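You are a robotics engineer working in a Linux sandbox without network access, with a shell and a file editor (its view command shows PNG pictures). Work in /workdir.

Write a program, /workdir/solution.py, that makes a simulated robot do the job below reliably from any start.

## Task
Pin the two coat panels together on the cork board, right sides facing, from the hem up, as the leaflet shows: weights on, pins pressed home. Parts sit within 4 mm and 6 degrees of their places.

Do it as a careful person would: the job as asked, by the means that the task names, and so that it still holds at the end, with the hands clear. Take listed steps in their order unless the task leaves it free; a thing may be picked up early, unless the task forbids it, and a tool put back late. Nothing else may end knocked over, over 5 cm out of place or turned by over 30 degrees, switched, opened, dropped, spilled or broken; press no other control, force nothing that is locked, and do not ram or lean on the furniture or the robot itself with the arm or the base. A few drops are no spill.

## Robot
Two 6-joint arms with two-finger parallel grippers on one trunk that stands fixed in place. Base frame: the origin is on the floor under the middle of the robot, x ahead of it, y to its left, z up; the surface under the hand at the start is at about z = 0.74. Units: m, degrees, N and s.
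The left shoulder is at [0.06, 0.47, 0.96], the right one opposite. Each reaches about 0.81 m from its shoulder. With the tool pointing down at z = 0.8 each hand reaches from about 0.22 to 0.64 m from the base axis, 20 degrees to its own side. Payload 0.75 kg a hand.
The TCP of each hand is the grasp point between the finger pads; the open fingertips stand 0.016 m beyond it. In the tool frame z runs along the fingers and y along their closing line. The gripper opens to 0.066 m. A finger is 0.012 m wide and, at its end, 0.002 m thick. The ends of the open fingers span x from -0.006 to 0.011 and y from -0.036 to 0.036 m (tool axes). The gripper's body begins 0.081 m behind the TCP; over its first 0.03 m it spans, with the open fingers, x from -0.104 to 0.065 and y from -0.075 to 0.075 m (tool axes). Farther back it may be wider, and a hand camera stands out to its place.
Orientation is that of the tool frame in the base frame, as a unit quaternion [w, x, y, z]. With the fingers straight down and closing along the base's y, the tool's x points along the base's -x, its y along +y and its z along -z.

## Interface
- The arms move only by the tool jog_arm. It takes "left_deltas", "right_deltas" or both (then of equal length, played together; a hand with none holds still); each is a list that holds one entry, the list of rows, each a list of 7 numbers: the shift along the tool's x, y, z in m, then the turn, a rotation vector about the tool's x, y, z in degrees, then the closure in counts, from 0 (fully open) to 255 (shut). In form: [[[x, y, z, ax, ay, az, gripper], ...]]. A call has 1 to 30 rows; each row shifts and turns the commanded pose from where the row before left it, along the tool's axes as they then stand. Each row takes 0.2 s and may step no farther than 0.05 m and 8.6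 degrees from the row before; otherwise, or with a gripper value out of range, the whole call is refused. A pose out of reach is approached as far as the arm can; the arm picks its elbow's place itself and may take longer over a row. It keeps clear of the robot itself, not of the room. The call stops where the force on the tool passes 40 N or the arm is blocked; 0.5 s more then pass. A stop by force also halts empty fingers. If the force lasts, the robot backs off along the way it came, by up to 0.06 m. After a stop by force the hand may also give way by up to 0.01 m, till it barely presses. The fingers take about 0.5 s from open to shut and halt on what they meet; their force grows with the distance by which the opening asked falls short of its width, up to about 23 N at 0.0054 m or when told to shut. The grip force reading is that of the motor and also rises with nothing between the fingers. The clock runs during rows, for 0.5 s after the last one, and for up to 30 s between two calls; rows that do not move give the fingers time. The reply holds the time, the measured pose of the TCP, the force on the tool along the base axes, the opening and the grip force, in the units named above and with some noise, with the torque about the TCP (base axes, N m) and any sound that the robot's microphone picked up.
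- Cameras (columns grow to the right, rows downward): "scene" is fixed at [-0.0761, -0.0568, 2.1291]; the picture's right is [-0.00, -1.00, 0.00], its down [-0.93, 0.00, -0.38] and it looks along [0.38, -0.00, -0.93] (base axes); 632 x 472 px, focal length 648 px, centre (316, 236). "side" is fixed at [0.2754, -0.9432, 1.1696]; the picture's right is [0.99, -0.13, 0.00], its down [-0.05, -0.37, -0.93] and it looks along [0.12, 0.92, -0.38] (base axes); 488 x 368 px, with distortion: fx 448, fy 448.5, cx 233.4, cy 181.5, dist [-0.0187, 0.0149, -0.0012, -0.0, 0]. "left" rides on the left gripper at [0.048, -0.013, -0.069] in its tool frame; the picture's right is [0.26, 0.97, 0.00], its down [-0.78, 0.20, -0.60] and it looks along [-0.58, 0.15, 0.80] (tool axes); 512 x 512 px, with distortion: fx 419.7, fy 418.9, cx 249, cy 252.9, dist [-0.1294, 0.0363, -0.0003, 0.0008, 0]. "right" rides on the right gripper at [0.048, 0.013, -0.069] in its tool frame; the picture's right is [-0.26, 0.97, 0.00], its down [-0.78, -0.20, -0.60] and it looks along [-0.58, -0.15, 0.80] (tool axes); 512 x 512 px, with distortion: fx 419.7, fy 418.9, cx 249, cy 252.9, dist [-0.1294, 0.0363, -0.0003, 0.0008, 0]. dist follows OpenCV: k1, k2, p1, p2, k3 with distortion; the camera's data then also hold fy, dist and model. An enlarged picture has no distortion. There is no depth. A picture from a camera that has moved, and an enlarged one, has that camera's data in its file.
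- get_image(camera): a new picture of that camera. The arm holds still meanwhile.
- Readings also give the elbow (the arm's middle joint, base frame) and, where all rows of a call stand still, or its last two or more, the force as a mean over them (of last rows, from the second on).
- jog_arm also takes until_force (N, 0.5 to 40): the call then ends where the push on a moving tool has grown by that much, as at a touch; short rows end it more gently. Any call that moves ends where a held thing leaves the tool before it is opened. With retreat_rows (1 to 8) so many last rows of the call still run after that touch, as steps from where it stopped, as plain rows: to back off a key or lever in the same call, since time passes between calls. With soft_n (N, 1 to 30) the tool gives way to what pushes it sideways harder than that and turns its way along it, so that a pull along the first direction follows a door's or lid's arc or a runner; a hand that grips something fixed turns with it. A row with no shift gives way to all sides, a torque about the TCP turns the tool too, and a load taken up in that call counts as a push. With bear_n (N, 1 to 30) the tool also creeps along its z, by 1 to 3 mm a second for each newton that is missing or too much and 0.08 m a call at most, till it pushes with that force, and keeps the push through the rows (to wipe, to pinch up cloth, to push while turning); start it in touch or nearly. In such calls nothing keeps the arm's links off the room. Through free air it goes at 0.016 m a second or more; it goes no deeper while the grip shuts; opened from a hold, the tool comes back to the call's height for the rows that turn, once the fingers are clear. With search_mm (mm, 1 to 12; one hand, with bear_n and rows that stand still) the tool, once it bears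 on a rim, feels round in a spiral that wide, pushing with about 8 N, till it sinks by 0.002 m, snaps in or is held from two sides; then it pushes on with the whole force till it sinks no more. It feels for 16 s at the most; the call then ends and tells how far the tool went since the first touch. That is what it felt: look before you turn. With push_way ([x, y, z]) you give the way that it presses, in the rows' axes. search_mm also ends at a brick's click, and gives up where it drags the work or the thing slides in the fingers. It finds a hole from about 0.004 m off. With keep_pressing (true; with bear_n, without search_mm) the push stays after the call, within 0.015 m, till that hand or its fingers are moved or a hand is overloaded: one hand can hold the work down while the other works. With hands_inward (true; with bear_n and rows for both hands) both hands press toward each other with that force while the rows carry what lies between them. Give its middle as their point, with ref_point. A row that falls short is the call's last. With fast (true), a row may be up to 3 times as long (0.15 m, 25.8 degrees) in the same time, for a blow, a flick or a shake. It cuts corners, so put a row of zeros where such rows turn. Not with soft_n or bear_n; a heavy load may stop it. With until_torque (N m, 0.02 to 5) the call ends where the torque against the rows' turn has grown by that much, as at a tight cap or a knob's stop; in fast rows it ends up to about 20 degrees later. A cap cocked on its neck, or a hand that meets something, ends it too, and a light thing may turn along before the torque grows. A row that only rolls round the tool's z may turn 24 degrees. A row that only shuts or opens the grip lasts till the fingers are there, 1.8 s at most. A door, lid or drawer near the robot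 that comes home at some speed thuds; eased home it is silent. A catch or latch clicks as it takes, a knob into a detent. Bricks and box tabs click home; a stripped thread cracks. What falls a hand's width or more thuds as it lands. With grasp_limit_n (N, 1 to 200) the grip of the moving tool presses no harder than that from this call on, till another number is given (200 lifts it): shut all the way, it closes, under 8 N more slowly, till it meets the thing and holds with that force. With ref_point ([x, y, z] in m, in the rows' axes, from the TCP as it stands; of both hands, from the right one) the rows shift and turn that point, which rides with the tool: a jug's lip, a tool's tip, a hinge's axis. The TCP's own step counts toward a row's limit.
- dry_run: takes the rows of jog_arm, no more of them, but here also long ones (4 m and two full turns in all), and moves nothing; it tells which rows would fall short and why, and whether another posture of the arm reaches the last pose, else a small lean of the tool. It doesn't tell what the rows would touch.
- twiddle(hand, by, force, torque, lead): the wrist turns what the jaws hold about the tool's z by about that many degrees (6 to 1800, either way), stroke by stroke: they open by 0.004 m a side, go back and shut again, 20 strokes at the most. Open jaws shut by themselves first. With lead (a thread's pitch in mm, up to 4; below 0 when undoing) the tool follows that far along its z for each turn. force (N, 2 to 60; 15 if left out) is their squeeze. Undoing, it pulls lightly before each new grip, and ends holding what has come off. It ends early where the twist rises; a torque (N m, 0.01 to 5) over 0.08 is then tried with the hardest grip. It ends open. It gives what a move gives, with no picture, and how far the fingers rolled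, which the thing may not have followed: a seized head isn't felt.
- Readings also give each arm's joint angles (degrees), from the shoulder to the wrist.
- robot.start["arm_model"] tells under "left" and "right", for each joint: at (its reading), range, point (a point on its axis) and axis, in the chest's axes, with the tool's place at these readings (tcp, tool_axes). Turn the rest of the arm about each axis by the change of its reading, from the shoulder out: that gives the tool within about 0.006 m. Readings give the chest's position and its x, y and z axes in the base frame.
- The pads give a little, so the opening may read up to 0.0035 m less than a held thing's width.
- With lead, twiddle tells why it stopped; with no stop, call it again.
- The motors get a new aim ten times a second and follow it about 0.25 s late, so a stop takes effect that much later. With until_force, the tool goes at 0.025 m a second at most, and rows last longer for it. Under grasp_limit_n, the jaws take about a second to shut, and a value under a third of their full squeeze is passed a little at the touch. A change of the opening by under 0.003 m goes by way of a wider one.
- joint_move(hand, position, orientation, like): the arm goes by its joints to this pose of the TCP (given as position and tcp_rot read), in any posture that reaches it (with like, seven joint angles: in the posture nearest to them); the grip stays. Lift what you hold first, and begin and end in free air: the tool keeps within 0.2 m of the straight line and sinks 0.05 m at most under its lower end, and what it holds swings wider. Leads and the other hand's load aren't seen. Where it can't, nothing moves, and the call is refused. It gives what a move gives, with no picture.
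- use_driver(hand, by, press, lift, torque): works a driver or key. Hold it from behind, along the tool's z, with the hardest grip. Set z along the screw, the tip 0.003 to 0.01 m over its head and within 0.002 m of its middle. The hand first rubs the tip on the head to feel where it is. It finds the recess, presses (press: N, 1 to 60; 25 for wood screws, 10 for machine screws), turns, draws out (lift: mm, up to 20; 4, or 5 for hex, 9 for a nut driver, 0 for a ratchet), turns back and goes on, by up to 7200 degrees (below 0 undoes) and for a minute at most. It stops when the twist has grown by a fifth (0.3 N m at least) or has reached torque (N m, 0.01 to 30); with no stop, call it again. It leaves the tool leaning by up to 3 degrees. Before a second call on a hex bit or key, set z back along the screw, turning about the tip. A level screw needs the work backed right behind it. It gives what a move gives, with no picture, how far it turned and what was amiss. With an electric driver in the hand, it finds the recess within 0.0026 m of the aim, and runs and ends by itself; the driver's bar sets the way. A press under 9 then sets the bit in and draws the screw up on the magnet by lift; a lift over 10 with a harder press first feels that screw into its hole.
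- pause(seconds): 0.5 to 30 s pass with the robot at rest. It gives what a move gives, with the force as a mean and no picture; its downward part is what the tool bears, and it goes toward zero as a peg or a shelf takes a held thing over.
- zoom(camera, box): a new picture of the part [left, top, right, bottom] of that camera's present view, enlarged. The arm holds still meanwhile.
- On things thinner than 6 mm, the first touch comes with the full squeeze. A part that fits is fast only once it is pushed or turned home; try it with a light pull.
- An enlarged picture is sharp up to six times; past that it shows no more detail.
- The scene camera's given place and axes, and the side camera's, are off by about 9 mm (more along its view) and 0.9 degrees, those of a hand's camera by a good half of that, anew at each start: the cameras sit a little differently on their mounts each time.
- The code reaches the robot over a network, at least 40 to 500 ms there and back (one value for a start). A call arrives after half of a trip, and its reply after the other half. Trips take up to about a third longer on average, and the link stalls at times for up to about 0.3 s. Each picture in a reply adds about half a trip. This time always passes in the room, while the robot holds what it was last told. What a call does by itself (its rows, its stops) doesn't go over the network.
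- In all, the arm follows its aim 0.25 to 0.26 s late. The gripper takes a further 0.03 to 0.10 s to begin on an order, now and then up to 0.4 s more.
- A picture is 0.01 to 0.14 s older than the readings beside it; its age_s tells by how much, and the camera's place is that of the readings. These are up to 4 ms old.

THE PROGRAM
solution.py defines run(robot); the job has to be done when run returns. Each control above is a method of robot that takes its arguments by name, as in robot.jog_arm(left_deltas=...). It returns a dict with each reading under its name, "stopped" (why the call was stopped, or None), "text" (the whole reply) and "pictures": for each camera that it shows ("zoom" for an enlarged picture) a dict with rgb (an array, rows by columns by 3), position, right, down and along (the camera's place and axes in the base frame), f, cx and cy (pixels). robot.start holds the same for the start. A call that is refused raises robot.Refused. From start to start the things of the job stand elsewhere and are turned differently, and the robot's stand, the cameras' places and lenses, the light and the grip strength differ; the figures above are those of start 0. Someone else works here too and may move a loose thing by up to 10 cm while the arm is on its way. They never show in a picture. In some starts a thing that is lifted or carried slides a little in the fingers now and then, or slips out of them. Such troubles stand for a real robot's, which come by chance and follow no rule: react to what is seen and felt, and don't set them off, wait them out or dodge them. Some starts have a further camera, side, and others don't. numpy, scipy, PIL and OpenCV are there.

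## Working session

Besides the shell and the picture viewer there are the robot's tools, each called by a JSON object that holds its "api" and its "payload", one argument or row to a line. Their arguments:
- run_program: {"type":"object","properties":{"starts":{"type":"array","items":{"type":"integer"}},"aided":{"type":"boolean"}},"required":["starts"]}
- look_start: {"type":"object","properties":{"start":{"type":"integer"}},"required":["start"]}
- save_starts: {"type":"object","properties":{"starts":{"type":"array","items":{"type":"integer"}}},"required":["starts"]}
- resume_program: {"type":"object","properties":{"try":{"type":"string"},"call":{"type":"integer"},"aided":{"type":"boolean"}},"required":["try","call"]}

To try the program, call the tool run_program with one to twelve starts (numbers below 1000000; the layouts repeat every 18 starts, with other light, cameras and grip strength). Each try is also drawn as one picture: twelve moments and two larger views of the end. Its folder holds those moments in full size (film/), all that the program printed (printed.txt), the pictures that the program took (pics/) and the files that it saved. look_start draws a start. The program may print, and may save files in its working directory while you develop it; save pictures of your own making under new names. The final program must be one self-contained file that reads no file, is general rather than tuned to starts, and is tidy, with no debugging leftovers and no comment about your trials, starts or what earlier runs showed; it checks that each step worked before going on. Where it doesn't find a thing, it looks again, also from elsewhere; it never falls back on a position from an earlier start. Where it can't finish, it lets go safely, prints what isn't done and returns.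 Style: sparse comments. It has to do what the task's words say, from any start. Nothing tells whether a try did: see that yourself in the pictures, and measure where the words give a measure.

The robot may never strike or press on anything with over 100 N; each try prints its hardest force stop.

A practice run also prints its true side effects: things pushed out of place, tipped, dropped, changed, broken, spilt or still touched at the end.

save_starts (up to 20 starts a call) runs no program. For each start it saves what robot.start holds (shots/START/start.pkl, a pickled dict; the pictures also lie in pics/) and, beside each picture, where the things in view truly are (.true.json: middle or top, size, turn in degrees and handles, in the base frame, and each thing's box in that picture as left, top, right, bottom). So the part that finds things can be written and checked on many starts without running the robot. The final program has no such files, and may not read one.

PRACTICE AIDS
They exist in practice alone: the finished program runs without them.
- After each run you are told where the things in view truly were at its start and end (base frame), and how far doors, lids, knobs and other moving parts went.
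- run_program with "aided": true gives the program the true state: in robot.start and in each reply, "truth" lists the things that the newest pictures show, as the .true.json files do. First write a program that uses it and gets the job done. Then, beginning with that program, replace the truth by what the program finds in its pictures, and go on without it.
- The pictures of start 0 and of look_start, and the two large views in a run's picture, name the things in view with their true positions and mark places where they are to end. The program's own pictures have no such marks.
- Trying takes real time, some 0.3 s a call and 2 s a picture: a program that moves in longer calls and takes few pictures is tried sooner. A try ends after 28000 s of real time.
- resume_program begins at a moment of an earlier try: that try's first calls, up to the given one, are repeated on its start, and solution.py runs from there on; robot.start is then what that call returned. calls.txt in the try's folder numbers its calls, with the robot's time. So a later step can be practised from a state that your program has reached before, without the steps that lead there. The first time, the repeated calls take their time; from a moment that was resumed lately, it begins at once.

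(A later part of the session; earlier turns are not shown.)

```bash
cd /workdir && cat src/e_turned.py src/f_job.py
```

```text
# ---------------------------------------------------------------- pins and weights

ROUGH, SHARP, FINE = mm(1.2, 0.8, 0.5, 0.35), mm(0.5, 0.4, 0.35, 0.35), mm(0.35, 0.25, 0.2, 0.15)
IN_HAND = np.array([0.002, 0.0008, 0.002, 0.02, 0.08, 0])
IN_HOLE = np.array([0.001, 0.001, 0.003, 0.04, 0.04, 0])


class Turned:
    """A thing that is round about its z axis. The profile runs from foot to top, as (radius, z)."""

    profile, creases, width = None, (), None
    # As (tilt, height): how it rests on the mat, and how it may be let go to tip over into the first of these.
    reposes = slants = ()

    def __init__(self, colour, pose=None, seen_from=None):
        self.colour, self.pose, self.seen_from = colour, pose, seen_from
        self.name = f"{colour} {type(self).__name__.lower()}"
        self.body = self.profile[self.profile[:, 0] > 0.002]
        self.radius = self.body[:, 0].max()
        self.surface = np.concatenate([lift(circle((0, 0), r), z) for r, z in self.body])

    def contour(self, eye):
        """The edges that are seen from a point: places, outward normals and tangents."""
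        steps = np.diff(self.profile, axis=0)
        faces, parts = unit(steps)[:, ::-1] * (1, -1), []
        for k, (r, z) in enumerate(self.profile[1:-1], 1):
            out = lift(circle((0, 0), 1, int(r / 0.00013)))
            points = r * out + z * Z
            a, b = (n[0] * out + n[1] * Z for n in faces[k - 1:k + 1])
            below, above = (((eye - points) * n).sum(1, keepdims=True) for n in (a, b))
            rim = np.stack([points, unit(a * abs(above) + b * abs(below)), np.cross(Z, out)], 1)
            parts.append(rim[((below * above < 0) | (k in self.creases) & (below > 0))[:, 0]])
        for start, step, face in zip(self.profile, steps, faces):
            r, z = (start + np.outer(np.arange(0.0004, norm(step), 0.0008), unit(step))).T[..., None]
            cosine = (r - face[1] / max(face[0], 1e-6) * (eye[2] - z)) / max(norm(eye[:2]), 1e-6)
            for side in (-1, 1):
                bearing = np.arctan2(eye[1], eye[0]) + side * np.arccos(np.clip(cosine, -1, 1))
                out = np.cos(bearing) * X + np.sin(bearing) * Y
                flank = np.stack([r * out + z * Z, face[0] * out + face[1] * Z, unit(step[0] * out + step[1] * Z)], 1)
                parts.append(flank[abs(cosine[:, 0]) < 1])
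        points, normals, tangents = np.concatenate(parts).transpose(1, 0, 2)
        rays = (points + 0.0002 * normals)[:, None] + unit(eye - points)[:, None] * np.arange(0, 0.035, 0.001)[:, None]
        seen = (norm(rays[..., :2]) > np.interp(rays[..., 2], *self.profile.T[::-1])).all(1)
        return points[seen], normals[seen], tangents[seen]

    def match(self, view, room, pose, twists, width):
        """For small changes of a pose: how well the contour lies on edges and the colour within it.

        Also the number of the contour's points in view.
        """
        eye = view.pose[:3, 3]
        rim, _, tangents = self.contour(apply(inv(pose), eye))
        points = np.r_[rim, 0.75 * self.surface[::2]]
        world = apply(pose, points)
        keep = view.clear(view.project(world)) & (room.cast(world + 0.001 * Z, unit(eye - world)) > 0.05)
        count = keep[:len(rim)].sum()
        if count < 10 or count == keep.sum():
            return np.zeros(len(twists)), np.zeros(len(twists)), 0
        points, pixels = points[keep], view.project(world[keep])
        along = view.project(apply(pose, (rim + 1e-4 * tangents)[keep[:len(rim)]])) - pixels[:count]
        slopes = [view.project(apply(pose @ twisted(np.eye(4), 1e-5 * e), points)) - pixels for e in np.eye(6)]
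        pixels = pixels + np.tensordot(twists * 1e5, slopes, 1)
        field = view.grain(width / view.pixel_size(pose[:3, 3]))
        return (-np.tensordot(sample(field, pixels[:, :count]), doubled(along)) / count,
                self.likeness(sample(view.soft, pixels[:, count:])).mean(1), count)

    def snap(self, views, room, pose, sigma, widths):
        """The (evidence, pose) that fits best round a pose, with doubts sigma along its own axes."""
        prior, x, sigma = pose, np.zeros(6), np.maximum(sigma, 1e-6)
        spread, evidence = sigma, 0
        for width in widths:
            twists = DRAWS * spread
            doubt = 0.006 * (((x + twists) / sigma) ** 2).sum(1)
            total = sum(0.0008 * count * (fitting + 0.4 * coloured - 0.7 - doubt) - 1e-6 * doubt
                        for fitting, coloured, count in (self.match(view, room, pose, twists, width) for view in views))
            x, evidence = x + twists[total.argmax()], total.max()
            pose = prior @ twisted(np.eye(4), x)
            spread = np.minimum(sigma, width * np.repeat([1, 0.6 / self.radius], 3))
        return evidence, pose

    def refine(self, views, room, pose, sigma, tilts=(0,)):
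        """The pose that fits best, searched for from several beginnings."""
        starts = [(self.snap(views, room, pose @ frame(rotation=rot(Y, tilt)), sigma, widths), tilt)
                  for tilt in tilts for widths in (ROUGH, SHARP)]
        log('   starts', np.array([s[0][0] for s in starts]) * 1000)  # DBG
        (_, pose), _ = max(starts, key=lambda start: start[0][0] - 0.0003 * abs(start[1]))
        return self.snap(views, room, pose, np.minimum(sigma, np.repeat([0.0007, 0.04], 3)), FINE)[1]

    def shown(self, view, room, pose, edged=0.33, tinted=0.0):
        """Whether a view bears out that the thing has this pose."""
        fitting, coloured, count = self.match(view, room, pose, DRAWS * np.repeat([0.0004, 0], 3), 0.00035)
        log('   shown', self.name, fitting.max(), coloured[fitting.argmax()], count, show(pose), pose[:3, 2])  # DBG
        return count > 25 and fitting.max() > edged and coloured[fitting.argmax()] >= tinted

    def spots(self, rgb, points):
        """Places on a raster that have the thing's colour and edges all round them."""
        r = self.radius / norm(points[0, 1] - points[0, 0])
        strength, n, enclosed = norm(grain(rgb, 1.0)), int(2 * r), 1
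        for way in circle((0, 0), r, 8):
            ray = np.zeros((2 * n + 1, 2 * n + 1), np.uint8)
            cv2.line(ray, *(np.round(n + k * way).astype(int).tolist() for k in (0.6, 1.9)), 1)
            enclosed = np.minimum(enclosed, cv2.dilate(strength, ray))
        score = blur(enclosed * self.likeness(rgb), 0.6 * r)
        tops = (score == ndimage.maximum_filter(score, int(3 * r))) & (score > 0.15)
        return points[tops][np.argsort(-score[tops])]

    def settle(self, view, room, spot, ray, widths=ROUGH):
        """The best (evidence, pose) of all the ways that the thing may rest on a line through a spot."""
        found, results = [], []
        levels = np.unique(room.floor(np.r_[[spot[:2]], circle(spot, 0.015)]).round(3))
        for level in np.unique([*levels, levels[[0, -1]].mean()]):
            for rotation, height, sigma in self.stances():
                guess = frame(spot + ray * (level + height - spot[2]) / ray[2], rotation)
                evidence, pose = self.snap([view], room, guess, sigma, widths[:2])
                pose[:3, 3] = view.ground(view.project(pose[:3, 3]), level + height)
                found.append((evidence, pose, sigma, level))
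        for _, pose, sigma, level in sorted(found, key=lambda f: -f[0])[:12]:
            evidence, pose = self.snap([view], room, pose, sigma * np.repeat([0.5, 1], 3), widths[1:])
            sunk = max(-room.gap(apply(pose, self.surface)) - 0.0015, 0)
            afloat = np.mean(room.floor(circle(pose[:3, 3], 0.5 * self.radius)) < level - 0.003)
            results.append((evidence - 4 * sunk - 0.004 * afloat - self.oddness(pose, level), pose))
        return max(results, key=lambda result: result[0])

    def oddness(self, pose, level):
        return 0

    def search(self, views, room, points, taken):
        """The poses of all such things on a raster, clearest first, but for those at places taken."""
        eye, results, found = views[0].pose[:3, 3], [], []
        for spot in self.spots(mosaic(views, points)[0], points):
            free = norm(np.cross(unit(spot - eye), taken - spot)).min() > self.radius
            if free and len(results) < 16 and room.floor([spot])[0] < 0.04:
                view = excerpt(views, spot, 0.018 + self.radius)
                results.append((*self.settle(view, room, spot, spot - eye), view))
        for evidence, pose, view in sorted(results, key=lambda result: -result[0]):
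            apart = all(norm((pose - other)[:3, 3]) > 1.8 * self.radius for other in found)
            if evidence > 0.012 and apart and self.shown(view, room, pose, 0.42, 0.55):
                log('   seen', evidence * 1000)  # DBG
                found.append(pose)
        return found

    def grasp(self, cost, tilt, back, height, tighter=0.0):
        """A way to hold the thing by its flanks: (cost, width, tool pose on it)."""
        return cost, self.width - tighter, placing(TIP - back * Z, height * Z, lean(0, tilt))

    def boxes(self):
        r, (low, high) = self.radius, self.body[[0, -1], 1]
        return [box(self.pose @ frame(rotation=rot(Z, yaw)), (-0.94 * r, -0.39 * r, low), (0.94 * r, 0.39 * r, high))
                for yaw in (0, 45, 90, 135)]


class Pin(Turned):
    profile = mm((0, -19), (0.6, -16.6), (0.6, -8.501), (5.95, -8.5), (5.95, -6.3), (4.8, -5), (4.8, 5.6),
                 (5.95, 7), (5.95, 8.4), (5.2, 9), (0, 9.001))
    creases, width, point, foot = (8,), 0.011, -0.019 * Z, -0.009 * Z
    reposes = [(90, 0.0055)]
    slants = (90, 0.0055), (55, 0.012), (45, 0.0145), (35, 0.0165), (25, 0.018)
    lying, standing = np.array([0.003, 0, 0.003, 0, 0.12, 0]), np.array([0.003, 0.003, 0, 0.04, 0.04, 0])

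    def stances(self):
        for yaw in range(0, 360, 20):
            yield rot(Z, yaw) @ rot(X, 90), 0.0055, self.lying
        for turn in (0, 180):
            yield rot(X, turn), 0.009, self.standing

    def oddness(self, pose, level):
        """A pin stands on its needle in the block or the cork, and on its head elsewhere."""
        return 0.008 * (pose[2, 2] < -0.7) if level > 0.01 else 0.03 * (pose[2, 2] > 0.7)

    def hangs(self):
        """Whether the pin seems to hang by its needle in the side of the block."""
        head, point = outside(BLOCK, apply(self.pose, [0 * Z, self.point]))
        return head > 0.003 and point < -0.003

    def grasps(self, final):
        """Ways to hold a pin: for setting it, with the hand's camera on the needle's side, or else any."""
        for tilt in (38, 44, 49, 54, 57) if final else (-130, -110, -90, -70, -50, 50, 70, 90, 110, 130):
            shallow = (0.0044 - 0.005 * abs(np.cos(np.radians(tilt)))) / abs(np.sin(np.radians(tilt)))
            cost = ((tilt - 49) / 12) ** 2 if final else ((abs(tilt) - 90) / 50) ** 2
            yield self.grasp(cost, tilt, shallow, 0.0005)
            if final:
                yield self.grasp(cost + 0.7, tilt, shallow, 0.0035)
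                yield self.grasp(cost + 2, tilt, shallow, 0.0055)
            elif abs(abs(tilt) - 90) < 30:
                for height in mm(-5.5, 5.5):
                    yield self.grasp(cost + 2, tilt, shallow - 0.0015, height, 0.0025)
        for aside, turn in () if final else product(mm(-4, 0, 4), (0, 180)):
            yield 2.5, 0.017, placing(TIP, (aside, 0.0015, 0), rot(X, 90) @ rot(Z, turn))

    def likeness(self, rgb):
        r, g, b = np.moveaxis(rgb, -1, 0)
        red = (greenness(rgb) < -0.07) & (r - g > 2.5 * (g - b))
        return red if self.colour == "red" else ~red & (greenness(rgb) < 0.025) & (b > 0.68 * r)


class Weight(Turned):
    profile = mm((0, -14.001), (15.5, -14), (15.7, -1.8), (14, -0.5), (7, 1), (7, 12), (9, 15), (6, 19), (0, 19.001))
    creases, width, foot = (6, 7), 0.032, -0.014 * Z
    reposes = (0, 0.014), (112, 0.0138)
    slants = (0, 0.014), (-20, 0.0185), (-32, 0.02), (-43, 0.0208)

    def stances(self):
        for doubt in mm(3, 4.5, 6, 7.5):
            yield np.eye(3), 0.014, np.array([doubt, doubt, 0, 0, 0, 0])
        for yaw in range(0, 360, 30):
            yield rot(Z, yaw) @ rot(X, 25), 0.011, np.array([0.003, 0.003, 0.001, 0.07, 0.07, 0])
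        for yaw in range(0, 360, 20):
            yield rot(Z, yaw) @ rot(X, 112), 0.0138, np.array([0.003, 0.001, 0.005, 0.03, 0.1, 0])

    def grasps(self, final):
        """Ways to hold a weight: for setting it down upright, or else any."""
        for tilt in (-40, -20, 0, 20, 32, 42, 52):
            yield self.grasp((tilt / 50) ** 2, tilt, 0.004, -0.004)
        for tilt in () if final else (75, 85, 97, 115, 135, 155):
            yield self.grasp(0, tilt, 0.004, -0.007)

    def likeness(self, rgb):
        return (rgb[..., 2] < 0.55 * rgb[..., 1]) & (greenness(rgb) > -0.25)


# ---------------------------------------------------------------- the job

RISE, HOVER = 0.04 * Z, 0.02 * Z
SLACK = 0.007
OVERRUN = mm(-2, -1, 0)
TUCKED = np.array([-5, 100])
# The stages of setting a pin: the height aimed at, the force, and the height that it must get under.
STROKE = np.c_[mm(13, 4.5, 2, 0, -1.5, -2, -2), (0, 0.5, 3, 5, 7, 10, 14), mm(20, 9.3, 7.3, 5, 4.5, 4.5, 4.5)]
LEVER = 0, 16, 31, 44, 50, 55, 59, 63


def lead_in(tool):
    """From where the hand comes to grip, so that its camera sees the thing ahead of the fingers."""
    return tool[:3, :3] @ mm(-4, 0, -28) + 0.01 * Z


class Job:
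    def __init__(self, robot):
        self.rig = Rig(robot)
        self.left, self.right = self.arms = [Arm(self.rig, name) for name in ("left", "right")]
        self.overhead = Overhead(self.rig)
        self.wide, self.narrow = self.panels = Panel("wide panel", WIDE, False), Panel("narrow panel", NARROW, True)
        self.wide.cover = self.narrow
        self.board = self.cork = None
        self.loose, self.placed = [], []
        self.shunned = []
        self.snapped, self.unsure = None, False

    def park(self, arm):
        q = np.array([arm.side * 58, -12, 112, 0, 70, 0.0])
        if abs(arm.q - q).max() > 5:
            self.travel(arm, q) if self.board is not None else arm.jump(q)

    def things(self):
        return [thing for thing in (*self.panels, *self.loose, *self.placed) if thing.pose is not None]

    def on_board(self, things):
        return [thing for thing in things if outside(BOARD, apply(inv(self.board), thing.pose[:3, 3])) < 0]

    def room(self, *ignored):
        boxes = [box for thing in self.things() if thing not in ignored for box in thing.boxes()]
        return Room(furniture(self.board, self.right.base) + boxes)

    def travel(self, arm, goal, *ignored):
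        """Goes to a posture, by way of higher ones if need be."""
        room, points = self.room(*ignored), np.concatenate([*hand_points(arm.opening), arm.load])
        if room.gap(apply(arm.pose, points)) < 0.028:
            arm.glide(shifted(arm.pose, 0.025 * Z))
        start = arm.q

        def gaps(a, b):
            return [room.gap(apply(arm.pose_at(q), points)) for q in np.linspace(a, b, 3 + int(abs(a - b).max() / 4))]

        for part in (0, 0.15, 0.3, 0.5, 0.8):
            via = [q + part * np.r_[0, TUCKED - q[1:3], 0, 0, 0] for q in (start, goal)]
            across = gaps(*via)
            if min(across) > (0.02 if part else min(0.02, 0.8 * across[0], 0.8 * across[-1])):
                break
        for q in via * bool(part) + [goal]:
            arm.jump(q)

    def approach(self, arm, pose, *ignored, rise=RISE):
        self.travel(arm, *cheapest([arm.access(pose, rise)], f"get there with the {arm.name} hand"), *ignored)

    def only(self, arm=None):
        """Parks the arms, but for this one."""
        for other in self.arms:
            if other is not arm:
                self.park(other)

    def survey(self):
        self.board = self.wide.pose = self.narrow.pose = None
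        self.loose = []
        self.only()
        mat, views = self.overhead.find_mat()
        for arm in self.arms:
            arm.stand = inv(mat) @ arm.shoulder
        self.overhead.arms = self.arms
        self.look_round(views)

    def look_round(self, views):
        self.locate_board(views)
        if not all(arm.fixes for arm in self.arms):
            self.cork = cork_pattern(views, self.board)
        self.loose = []
        for panel in self.panels[::-1]:
            self.locate_panel(views, panel)
        self.find_loose(views, WORK_AREA)

    def locate_board(self, views):
        """Finds the board; where the kit has slid, the working frame goes along. Returns how far it slid."""
        for guess in (self.board, None):
            pose, share = trace(views, board_outline, find_board(views) if guess is None else guess,
                                ON_TABLE, mm(8, 4, 1.5)[guess is not None:])
            log('board', share, show(pose))  # DBG
            if share > 0.6:
                self.board = pose if self.board is None else self.board
                back = self.board @ inv(pose)
                for view in (self.overhead.lens, *views):
                    view.pose = back @ view.pose
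                for arm in self.arms:
                    arm.stand = twisted(back @ arm.base, -arm.errors[:6])
                return norm(apply(pose, DOTS) - apply(self.board, DOTS)).max()
        raise Failure("the cork board is not in sight")

    def fix(self, arm):
        """Finds the hand camera's true pose from the cork and the mat, and recalibrates."""
        view, grid = arm.photo(), self.overhead.grid
        prior, sigma = view.pose, [0.03] * 3 + [0.1] * 3
        if arm.doubt_at(arm.q) > 0.002:
            found, pixels = self.cork.match(view, self.board, 0.045)
            points = apply(self.board, self.cork.places[found])
            good = consistent(view, points, pixels)
            if good.sum() < 10:
                return False
            view.pose = camera_from([(view, points[good], pixels[good])], prior, prior, sigma)[0]
        for reach in (0.006, 0.002):
            (a, on_cork), (b, on_mat) = self.cork.match(view, self.board, reach), grid.match(view, np.eye(4), reach, 0.4, 18)
            sightings = [(view, apply(self.board, self.cork.places[a]), on_cork), (view, grid.places[b], on_mat)]
            view.pose, count, covariance = camera_from(sightings, view.pose, prior, sigma)
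        log('fix', arm.name, arm.q.round(), len(a), len(b), count, 'doubt', round(arm.doubt_at(arm.q) * 1000, 1), 'surprise', show(inv(prior) @ view.pose))  # DBG
        if count < max(12, 0.6 * (len(a) + len(b))):
            return False
        arm.calibrate(arm.q, view.pose, covariance)
        return True

    def viewpoints(self, arm, targets):
        """Postures in which the hand camera looks at one of the targets from well above."""
        options = []
        for target in targets:
            for yaw in range(-135, 136, 45):
                for tilt in (-30, 0, 30):
                    for bank in (-25, 0, 25):
                        turn = lean(arm.bearing(target) + yaw, tilt) @ rot(X, bank)
                        ray = turn @ arm.gaze
                        pose = placing(arm.mount[:3, 3], target + ray * 0.17 / ray[2], turn)
                        q = arm.solve(pose)
                        if q is not None and ray[2] < -0.55 and abs(q[3]) < 75:
                            hand = apply(pose, np.concatenate(hand_points(FULL_OPENING)))
                            if hand[:, 2].min() > 0.075 and abs(hand[:, 0]).max() < 0.22:
                                options.append(q)
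        return options

    def calibrate(self, arm):
        self.only(arm)
        over_cork = self.viewpoints(arm, apply(self.board, mm((-70, 20 * arm.side, 0), (50, 20 * arm.side, 0))))
        over_mat = self.viewpoints(arm, [(x, arm.side * y, 0) for x in (-0.07, 0.07) for y in (0.25, 0.34)])
        for options, count in ((over_cork, 5), (over_cork + over_mat, 9)):
            for _ in range(2 * count):
                if len(arm.fixes) < count and options:
                    if arm.fixes:
                        k = np.argmax([arm.doubt_at(q) for q in options])
                    else:
                        k = np.argmin([abs(q[3]) + abs(q[5]) + abs(q[1] + q[2] + q[4] - 180) for q in options])
                    arm.jump(options.pop(k))
                    self.fix(arm)
        self.only()
        if self.locate_board(self.overhead.look(apply(self.board, DOTS))) > 0.001 or len(arm.fixes) < 6:
            arm.forget()
            raise Failure(f"the {arm.name} hand's camera could not be set against the board")
```

```bash
cd /workdir && cat src/g_panels.py src/i_pins.py
```

```text
    def misplacement(self, panel):
        """How far the panel's holes have to move."""
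        return apply(self.board @ panel.seat, HOLES) - apply(panel.pose, HOLES)

    def locate_panel(self, views, panel):
        room, best = self.room(panel, self.narrow, *self.placed, *self.loose), (None, 0.45)
        enough = 0.75 - 0.02 * len(self.placed)
        for guesses in ([panel.pose] * (panel.pose is not None), None):
            for pose in find_panel(views, panel) if guesses is None else guesses:
                for _ in range(2):
                    pose, share = retrace(views, panel.outline, room.resting(panel, pose), ON_TABLE, enough)
                log(panel.name, share, show(inv(self.board @ panel.seat) @ pose))  # DBG
                best = max(best, (pose, share), key=lambda found: found[1])
                if share > enough:
                    panel.pose = pose
                    return
        panel.pose = best[0]
        if panel.pose is None:
            raise Failure(f"the {panel.name} is not in sight")

    def check_panels(self, panels):
        """Looks at the board and at panels from above."""
        self.only()
        views = self.overhead.look(np.concatenate([apply(self.board, DOTS), *(p.corners(0.01) for p in panels)]))
        self.locate_board(views)
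        for panel in panels[::-1]:
            self.locate_panel(views, panel)

    def glance(self, view, panel, sigma):
        """Corrects a panel's pose with a picture from a hand."""
        case('glance', [view], self.room(), panel, sigma)  # DBG
        pose, share = retrace([view], panel.outline, panel.pose, sigma)
        log('glance', share, show(inv(panel.pose) @ pose))  # DBG
        overlay(view, apply(pose, np.r_[walk(panel.polygon, .005)[0], HOLES]), 'glance')  # DBG
        if share < 0.4:
            raise Failure(f"the {panel.name} is not where it was")
        panel.pose = pose

    def picks(self, arm, panel, depths):
        """Ways to pick a panel up, best first: (cost, place, width, tool pose on it)."""
        room, options = self.room(panel), []
        for depth in depths:
            for cost, x, width, hold in panel.grasps(np.sign(panel.pose[2, 2]), depth):
                cost += arm.access(panel.pose @ hold, RISE)[0] + (depths[0] - depth) / 0.003
                if np.isfinite(cost):
                    cost += crowding(room, panel.pose @ hold, min(width + 0.01, FULL_OPENING))
                    options.append((cost, x, width, hold))
        return ranked(options)

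    def laying(self, arm, panel, hold):
        """(cost, pose) of the place nearest to its seat where a held panel can be laid down."""
        places = [(y, self.board @ shifted(panel.seat, y * Y)) for y in mm(0, 8, 16, 24, 32, 42)]
        return min(((y / 0.01 + arm.access(place @ hold, RISE)[0], place) for y, place in places),
                   key=lambda option: option[0])

    def clasp(self, arm, panel, width, hold):
        """Closes a hand on a panel's edges."""
        arm.glide(panel.pose @ hold, step=0.004)
        armstate(arm, panel.pose @ hold)  # DBG
        if abs(arm.grip(width - 0.008, 4) - width) > 0.004:
            raise Failure(f"the {arm.name} hand missed the {panel.name}")
        hold = inv(panel.pose) @ arm.pose
        arm.load = apply(inv(hold), walk(panel.polygon, 0.02)[0])
        return hold

    def in_hand(self, arm, panel, hold):
        """Checks how a panel sits in the hand."""
        view = arm.photo()
        panel.pose = arm.pose @ inv(hold)
        self.glance(view, panel, (0.003, 0.002, 0.002, 0.03, 0.05, 0.03))
        return inv(panel.pose) @ arm.pose

    def grip_panel(self, arm, panel, width, hold):
        self.only(arm)
        arm.grip(min(width + 0.01, FULL_OPENING))
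        self.approach(arm, panel.pose @ hold)
        arm.glide(shifted(panel.pose @ hold, 0.014 * Z))
        self.glance(arm.photo(), panel, (0.002, 0.002, 0.0005, 0.005, 0.005, 0.02))
        hold = self.clasp(arm, panel, width, hold)
        arm.berth = arm.pose
        return hold

    def take_panel(self, arm, panel, width, hold):
        hold = self.grip_panel(arm, panel, width, hold)
        arm.glide(shifted(arm.pose, RISE), step=0.008)
        return self.in_hand(arm, panel, hold)

    def leave_panel(self, arm, panel, hold, place):
        """Slides a held panel to a place, till its hem meets the rail, and lets go."""
        goal = aim = place @ shifted(hold, OVERRUN)
        for _ in range(3):
            arm.glide(aim, step=0.002, free=False)
            armstate(arm, goal)  # DBG
            panel.pose = arm.pose @ inv(hold)
            if (apply(inv(place) @ panel.pose, HOLES) - HOLES < OVERRUN / 2 + mm(0.3, 1, 9)).all():
                break
            aim = twisted(aim, 0.5 * twist_between(arm.pose, goal) * (1, 1, 0, 0, 0, 1))
        log('   let go at', show(inv(place) @ panel.pose))  # DBG
        arm.rest()
        self.let_go(arm, 0.012)

    def put_panel(self, arm, panel, hold):
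        place, = cheapest([self.laying(arm, panel, hold)], f"lay the {panel.name} down")
        beside = place @ frame(mm(3.5, 3.5, 0))
        self.approach(arm, beside @ hold, panel)
        arm.glide(shifted(beside @ hold, 0.02 * Z))
        hold = self.in_hand(arm, panel, hold)
        tips = apply(place @ hold, hand_points(arm.opening)[0])
        up = Z * max(place[2, 3] - THICK / 2 - tips[:, 2].min(), 0)
        arm.glide(shifted(beside @ hold, up), step=0.004, free=False)
        armstate(arm, shifted(beside @ hold, up))  # DBG
        self.leave_panel(arm, panel, hold, shifted(place, up))

    def carry_panel(self, panel):
        options = [(cost + self.laying(arm, panel, hold)[0], arm, width, hold)
                   for arm in self.arms for cost, _, width, hold in self.picks(arm, panel, mm(5, 1.3))]
        arm, width, hold = cheapest(options, f"carry the {panel.name}")
        log('carry', arm.name, width, show(hold))  # DBG
        self.put_panel(arm, panel, self.take_panel(arm, panel, width, hold))

    def shift_panel(self, panel):
        """Slides a panel to its seat by its edges, if a hand can get hold of them."""
        seat = self.board @ panel.seat
        for _, arm, width, hold in ranked((cost + arm.access(seat @ hold, RISE)[0], arm, width, hold) for arm in self.arms
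                                          for cost, _, width, hold in self.picks(arm, panel, mm(1))):
            log('shift', arm.name, width, show(hold))  # DBG
            self.leave_panel(arm, panel, self.grip_panel(arm, panel, width, hold), seat)
            return True
        return False

    def meeting(self, giver, taker, held, wanted):
        """(cost, pose) of the best place in the air to pass a panel from hand to hand."""
        middle = (giver.stand[:3, 3] + taker.stand[:3, 3]) / 2
        poses = [frame(middle + (ahead, 0, 0), rot(Z, yaw) @ rot(X, 90 * giver.side))
                 for ahead in (0.32, 0.37, 0.42) for yaw in (-15, 0, 15)]
        return min(((giver.access(pose @ held, -0.03 * pose[:3, 2])[0] + taker.access(pose @ wanted, 0.03 * pose[:3, 2])[0],
                     pose) for pose in poses), key=lambda option: option[0])

    def turn_panel(self, panel):
        """Turns a panel over by passing it from hand to hand, and lays it down."""
        options = []
        for giver, taker in (self.arms, self.arms[::-1]):
            first = self.picks(giver, panel, mm(8, 1.3))[:20]
            second = ranked((cost + self.laying(taker, panel, hold)[0], x, width, hold)
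                            for cost, x, width, hold in panel.grasps(1, 0.0045) if first)
            pairs = ranked((a[0] + b[0], a[2:], b[2:]) for a in first for b in second if abs(a[1] - b[1]) > 0.035)
            for cost, a, b in pairs[:20]:
                effort, pose = self.meeting(giver, taker, a[1], b[1])
                options.append((cost + effort, giver, taker, a, b, pose))
        giver, taker, first, (width, hold), pose = cheapest(options, f"turn the {panel.name} over")
        log('turn', giver.name, show(first[1]), show(hold), show(pose))  # DBG
        held, across = self.take_panel(giver, panel, *first), pose[:3, 2]
        taker.grip(min(width + 0.016, FULL_OPENING))
        self.approach(giver, pose @ held, panel, rise=-0.01 * across)
        giver.glide(pose @ held)
        self.approach(taker, pose @ hold, panel, rise=0.09 * across)
        held = self.in_hand(giver, panel, held)
        taker.glide(panel.pose @ shifted(hold, 0.014 * Z))
        self.glance(taker.photo(), panel, (0.002, 0.002, 0.002, 0.02, 0.02, 0.02))
        hold = self.clasp(taker, panel, width, hold)
        taker.berth = self.laying(taker, panel, hold)[1] @ shifted(hold, mm(4, 4, 2))
        giver.release(FULL_OPENING)
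        giver.glide(shifted(giver.pose, -0.08 * across))
        self.park(giver)
        self.put_panel(taker, panel, self.in_hand(taker, panel, hold))

    def pushes(self, panel):
        """Pushes on the panel's edge, best first: (error left, point, direction, distance)."""
        holes, middle = apply(panel.pose, HOLES), apply(panel.pose, panel.centre)
        wanted, options = lift(self.misplacement(panel) + self.board[:3, :3] @ OVERRUN / 3).ravel(), []
        points, normals = walk(panel.polygon, 0.006)
        straight = (np.roll(normals, 1, 0) * np.roll(normals, -1, 0)).sum(1) > 0.9
        for point, normal in zip(apply(panel.pose, points[straight]), normals[straight] @ panel.pose[:3, :3].T):
            for slant in (-20, -10, 0, 10, 20):
                way = rot(Z, slant) @ unit(lift(-normal))
                turning = np.cross(point - middle, way)[2] / GYRATION ** 2 * Z
                effect = (way + np.cross(turning, holes - middle)).ravel()
                amount = min(effect @ wanted / (effect @ effect), 0.045, 0.15 / max(norm(turning), 1e-6))
                if amount > 0:
                    stroke = amount * (way + np.cross(turning, point - middle))
                    options.append((norm(wanted - amount * effect) / norm(wanted), point, unit(stroke), norm(stroke), normal))
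        return ranked(options)

    def push_panel(self, panel):
        """Nudges a panel toward its seat with the shut fingertips, if there is a push that helps."""
        room, options = self.room(panel), []
        for left, point, way, distance, normal in self.pushes(panel)[:80]:
            if left > 0.7 or options and 10 * left + 0.5 > options[0][0]:
                break
            for arm, tilt, turn in product(self.arms, (0, 25, 40, 50), (-30, 0, 30)):
                pose = reaching(point, lean(arm.bearing(point) + turn, tilt), THICK / 2)
                toe = apply(pose, FINGER_END) - point
                low, high = (min(toe[toe[:, 2] < height], key=normal.dot) for height in (0, THICK / 2))
                pose = shifted(pose, -lift(low + high) / 2)
                start, end = shifted(pose, -0.005 * way), shifted(pose, distance * way)
                cost = 10 * left + ((low - high) @ normal / 0.001) ** 2 + max(arm.access(p, RISE)[0] for p in (start, end))
                if np.isfinite(cost):
                    cost += max(crowding(room, p, 0) for p in (start, end))
                    options = ranked(options + [(cost, arm, start, end, way)])
        if not options:
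            return False
        _, arm, start, end, way = options[0]
        log('push', arm.name, apply(start, TIP) * 1000, apply(end, TIP) * 1000, angle(end[:3, 2], -Z))  # DBG
        self.only(arm)
        arm.grip(0)
        self.approach(arm, start)
        arm.glide(shifted(start, -0.003 * Z), step=0.008, free=False)
        armstate(arm, start)  # DBG
        aim = shifted(end, -0.003 * Z)
        for _ in range(4):
            arm.glide(aim, step=0.003, free=False)
            armstate(arm, end)  # DBG
            short = (apply(end, TIP) - apply(arm.pose, TIP)) @ way
            if short < 0.0003:
                break
            aim = shifted(aim, min(short, 0.001) * way)
        arm.glide(shifted(end, 0.006 * Z - 0.004 * way), shifted(end, RISE - 0.004 * way))
        panel.pose = shifted(panel.pose, (end - start)[:3, 3] - 0.005 * way)
        return True

    def arrange(self, panels, tolerances, first_hole=0):
        """Brings panels to their seats, looking after each move; returns how far off their holes remain."""
        def error(panel):
            return norm(self.misplacement(panel)[first_hole:]).max()

        for tolerance in tolerances:
            for _, panel in ranked((-error(panel), panel) for panel in panels if error(panel) > tolerance):
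                astray = error(panel) > 0.055 or abs(self.misplacement(panel)[:, 2]).max() > 0.0025
                if panel.pose[2, 2] < 0 and not self.placed:
                    self.turn_panel(panel)
                elif astray and not self.placed:
                    self.carry_panel(panel)
                elif not (self.push_panel(panel) or self.shift_panel(panel)):
                    continue
                self.check_panels(panels)
                break
        return max(map(error, panels))

    def lay_panel(self, index):
        if self.arrange(self.panels[:index + 1], mm(3, 0.9, 0.9, 1, 1.1, 1.2, 1.4, 1.6, 1.8)) > 0.0025:
            raise Failure(f"the {self.panels[index].name} does not come to its place")
    def lookout(self, arm, tool, point):
        """(cost, posture) of the best place for the other hand's camera to look across one hand's work."""
        other, room, options = self.arms[arm is self.left], self.room(*self.loose), [(np.inf, None)]
        busy, hand = apply(tool, np.concatenate(hand_points(0.02))[::2]), np.concatenate(hand_points(FULL_OPENING))[::2]
        for across, tilt, distance in product(range(40, 141, 10), range(12, 61, 8), mm(190, 220, 250, 290, 340)):
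            turn = lean(heading(tool[:3, 2]) + across * arm.side, tilt)
            pose = placing(other.mount[:3, 3], point - distance * turn @ other.gaze, turn)
            q = other.solve(pose)
            if q is not None and norm(apply(pose, hand)[:, None, :2] - busy[:, :2]).min() > 0.025:
                hidden = room.cast(lift(circle(point, 0.004), point[2] + 0.001), -turn @ other.gaze) < distance
                options.append((strain(q) + ((across - 90) / 30) ** 2 + ((tilt - 30) / 15) ** 2 + distance / 0.1
                                + 5 * hidden.mean(), q))
        return min(options, key=lambda option: option[0])

    def two_views(self, arm, mouth):
        """Pictures of a hole from both hands, set against its rim; the working hand's comes last."""
        other = self.arms[arm is self.left]
        other.grip(FULL_OPENING)
        self.travel(other, *cheapest([self.lookout(arm, arm.pose, mouth)], "watch the pin"))
        other.rest()
        around = np.concatenate([lift(circle(mouth, 0.011), mouth[2] + z) for z in (-0.002, 0.042)])
        views = other.photo(around), arm.photo(around)
        views[0].hidden, views[1].hidden = views[0].hidden + views[1].hidden, []
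        for view in views:
            off = find_hole(view, mouth)
            self.unsure |= off is None or norm(off) > 0.0009
            view.pose = shifted(view.pose, 0 if off is None else -off)
        return views

    def sight(self, arm, pin, hold, mouth):
        """How a pin is held and how far the hand is off, seen from two sides against the hole."""
        views, room = self.two_views(arm, mouth), self.room(pin)
        error = (views[1].pose - arm.camera_at(arm.q))[:3, 3]
        hand = shifted(arm.pose, error)
        guess = pin.pose = hand @ inv(hold); case('sight', views, room, pin)  # DBG
        pin.pose = pin.refine(views, room, hand @ inv(hold), IN_HAND, (0, -8, 8))
        log('sight', show(inv(guess) @ pin.pose), 'point', (apply(pin.pose, pin.point) - mouth) * 1000, 'axis', np.degrees(pin.pose[:2, 2]))  # DBG
        for v, n in zip(views, 'ab'): drawn(v, pin, pin.pose, n, lift(circle(mouth, HOLE_RADIUS), mouth[2]))  # DBG
        if not (arm.gripping and any(pin.shown(view, room, pin.pose) for view in views)):
            raise Failure(f"the {pin.name} slipped")
        return inv(pin.pose) @ hand, error

    def press(self, arm, tool, point):
        """Leads a point of the tool straight down to its place in a pose and presses, till a pin snaps home."""
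        snaps = self.rig.snaps

        def miss():
            return apply(arm.pose, point) - apply(tool, point)

        def stroke(way, bias):
            for start, end in zip(STROKE, STROKE[1:]):
                heights, forces, limits = np.linspace(start, end, 5)[1:].T
                going = arm.sink([shifted(tool, bias + z * Z) for z in heights], forces, way)
                log('   press', forces[-1], miss() * 1000, arm.read('force'))  # DBG
                if not going or self.rig.snaps > snaps or not -0.0025 < miss()[2] < limits[-1]:
                    break
                bias = bias - 0.4 * lift(miss())
            return self.rig.snaps > snaps or miss()[2] < STROKE[-1, 2]

        for attempt in range(14):
            hover = (STROKE[0, 0] + 0.003 * (attempt == 0)) * Z
            way = arm.poise(shifted(tool, arm.bias + hover))
            off = miss() - hover
            log('   poise', off * 1000)  # DBG
            if norm(off) > 0.012:
                raise Failure(f"the {arm.name} arm does not follow its aim")
            if attempt and norm(off[:2]) < 0.00065 + 0.00005 * attempt:
                if stroke(way, arm.bias - off * Z):
                    return arm.rest()
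                break
            arm.bias = np.clip(arm.bias - max(0.7 / (1 + attempt / 2), 0.4) * off, -0.005, 0.005)
        arm.glide(shifted(arm.pose, 0.008 * Z), shifted(tool, HOVER), step=0.004, free=False)
        raise Miss("the pin does not go into its hole")

    def insert(self, arm, pin, seat, hold, mouth):
        for tries_left in (3, 2, 1, 0):
            hold, error = self.sight(arm, pin, hold, mouth)
            self.only(arm)
            try:
                return self.press(arm, shifted(seat @ hold, -error), apply(inv(hold), pin.point))
            except Miss:
                self.unsure = True
                if not tries_left:
                    raise

    def thumb(self, pin, seat):
        """Presses a pin that stands in its hole home with the shut fingertips."""
        room, top, options = self.room(pin), apply(seat, -pin.foot), []
        for arm, tilt, turn in product(self.arms, (15, 30, 42, 52), (-20, 0, 20)):
            tool = placing(TIP_CORNERS[1], top, lean(arm.bearing(top) + turn, tilt))
            options.append((arm.access(tool, lead_in(tool))[0] + crowding(room, tool, 0) + (tilt / 50) ** 2, arm, tool))
        arm, tool = cheapest(options, "press the pin home")
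        self.only(arm)
        arm.grip(0.03)
        self.approach(arm, tool, rise=lead_in(tool))
        self.check_pin(arm, pin, seat)
        arm.grip(0)
        self.press(arm, tool, TIP_CORNERS[1])
        arm.glide(shifted(arm.pose, lead_in(tool)))
        arm.grip(0.03)
        if self.check_pin(arm, pin, seat) > 0.002:
            raise Failure(f"the {pin.name} does not go home")

    def check_pin(self, arm, pin, seat):
        """Looks at a pin in its hole; returns how far it stands above its seat."""
        pin.pose, pin.creases = seat, (4, 5, 8)
        view, room = self.close_up(arm, pin, 0.003), self.room(pin)
        case('check', [view], room, pin)  # DBG
        pin.pose = pin.refine([view], room, seat, IN_HOLE)
        drawn(view, pin, pin.pose, 'end')  # DBG
        log('PIN', len(self.placed) - 1, (pin.pose - seat)[:3, 3] * 1000, np.degrees(pin.pose[:2, 2]))  # DBG
        if not pin.shown(view, room, pin.pose):
            raise Failure(f"the {pin.name} does not stand in its hole")
        return (pin.pose - seat)[2, 3]

    def bring_pin(self, index, seat):
        if self.unsure or index < 3:
            self.check_panels(self.panels)
            self.arrange(self.panels, mm(1.4, 1.6), index)
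        self.unsure = False
        mouth = apply(self.narrow.pose, HOLES[index] + THICK / 2 * Z)
        arm, pin, hold = self.fetch(Pin(PIN_COLOURS[index]), seat)
        # The needle has to find both the panels' holes and the one in the cork.
        aim = shifted(seat, 0.4 * lift(mouth - seat[:3, 3]))
        aim, = cheapest([self.seating(arm, self.room(pin), aim, pin.width, hold)], f"set the {pin.name}")
        self.approach(arm, shifted(aim @ hold, 0.004 * Z), pin, rise=0.025 * Z)
        arm.glide(shifted(aim @ hold, HOVER))
        snaps = self.rig.snaps
        self.insert(arm, pin, aim, hold, mouth)
        self.let_go(arm, 0.005)
        self.snapped = index if self.rig.snaps > snaps else None
        self.check_pin(arm, pin, seat)
        return pin

    def set_pin(self, index):
        seat = self.board @ frame(HOLES[index] + 2 * THICK * Z - Pin.foot)
        pin = self.standing(Pin(PIN_COLOURS[index]), seat, 0.005) or self.bring_pin(index, seat)
        if self.snapped != index:
            self.thumb(pin, seat)
        pin.pose = seat
        self.loose.remove(pin)
        self.placed.append(pin)

    def clear(self):
        """Puts back what the hands hold and takes them out of the way."""
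        for arm in sorted(self.arms, key=lambda arm: arm.berth is not None):
            if arm.berth is None:
                arm.release(SLACK * bool(arm.closure < 255))
            if arm.pose[2, 3] < 0.06:
                arm.glide(shifted(arm.pose, 0.03 * Z))
            elif arm.pose[2, 2] > -0.45:
                arm.glide(shifted(arm.pose, 0.06 * arm.side * Y))
            if arm.berth is not None and arm.gripping:
                self.shunned.append(arm.berth)
                self.put_back(arm)
            arm.release(0)
            self.park(arm)

    def review(self):
        """Finds the weights afresh."""
        self.placed = [thing for thing in self.placed if isinstance(thing, Pin)]
        self.recover()

    def recover(self):
        self.clear()
        self.look_round(self.overhead.look(plane(*WORK_AREA, 0.005, 0), 4.0))

    def attempt(self, step):
        """Does a step, looking round afresh after each failure; tells whether it was done."""
        for failures in range(7):
            try:
                if failures and self.board is not None:
                    self.recover()
                step()
                return True
            except (Failure, self.rig.robot.Refused, ValueError, cv2.error) as failure:
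                print(f"Setback: {failure}.")
                log('FAILURE', failure, '' if isinstance(failure, Failure) else traceback.format_exc()); truth(self, True)  # DBG
        return False

    def steps(self):
        yield "find the kit", self.survey
        for arm in self.arms:
            yield f"calibrate the {arm.name} arm", partial(self.calibrate, arm)
        yield "free the pins", self.free_pins
        for index, panel in enumerate(self.panels):
            yield f"lay the {panel.name}", partial(self.lay_panel, index)
        for index, ring in enumerate(RINGS):
            yield f"set weight {index + 1}", partial(self.set_weight, ring, 0.0025)
        for index in range(len(HOLES)):
            yield f"set pin {index + 1}", partial(self.set_pin, index)
        yield "look the work over", self.review
        for index, ring in enumerate(RINGS):
            yield f"check weight {index + 1}", partial(self.set_weight, ring, 0.0033)


def run(robot):
    job = Job(robot)
    steps = list(job.steps())
    while steps and job.attempt(steps[0][1]):
        steps.pop(0)
    job.attempt(job.clear)
    print("Not done: " + ", ".join(name for name, _ in steps) + "." if steps else "The panels are pinned together.")
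```

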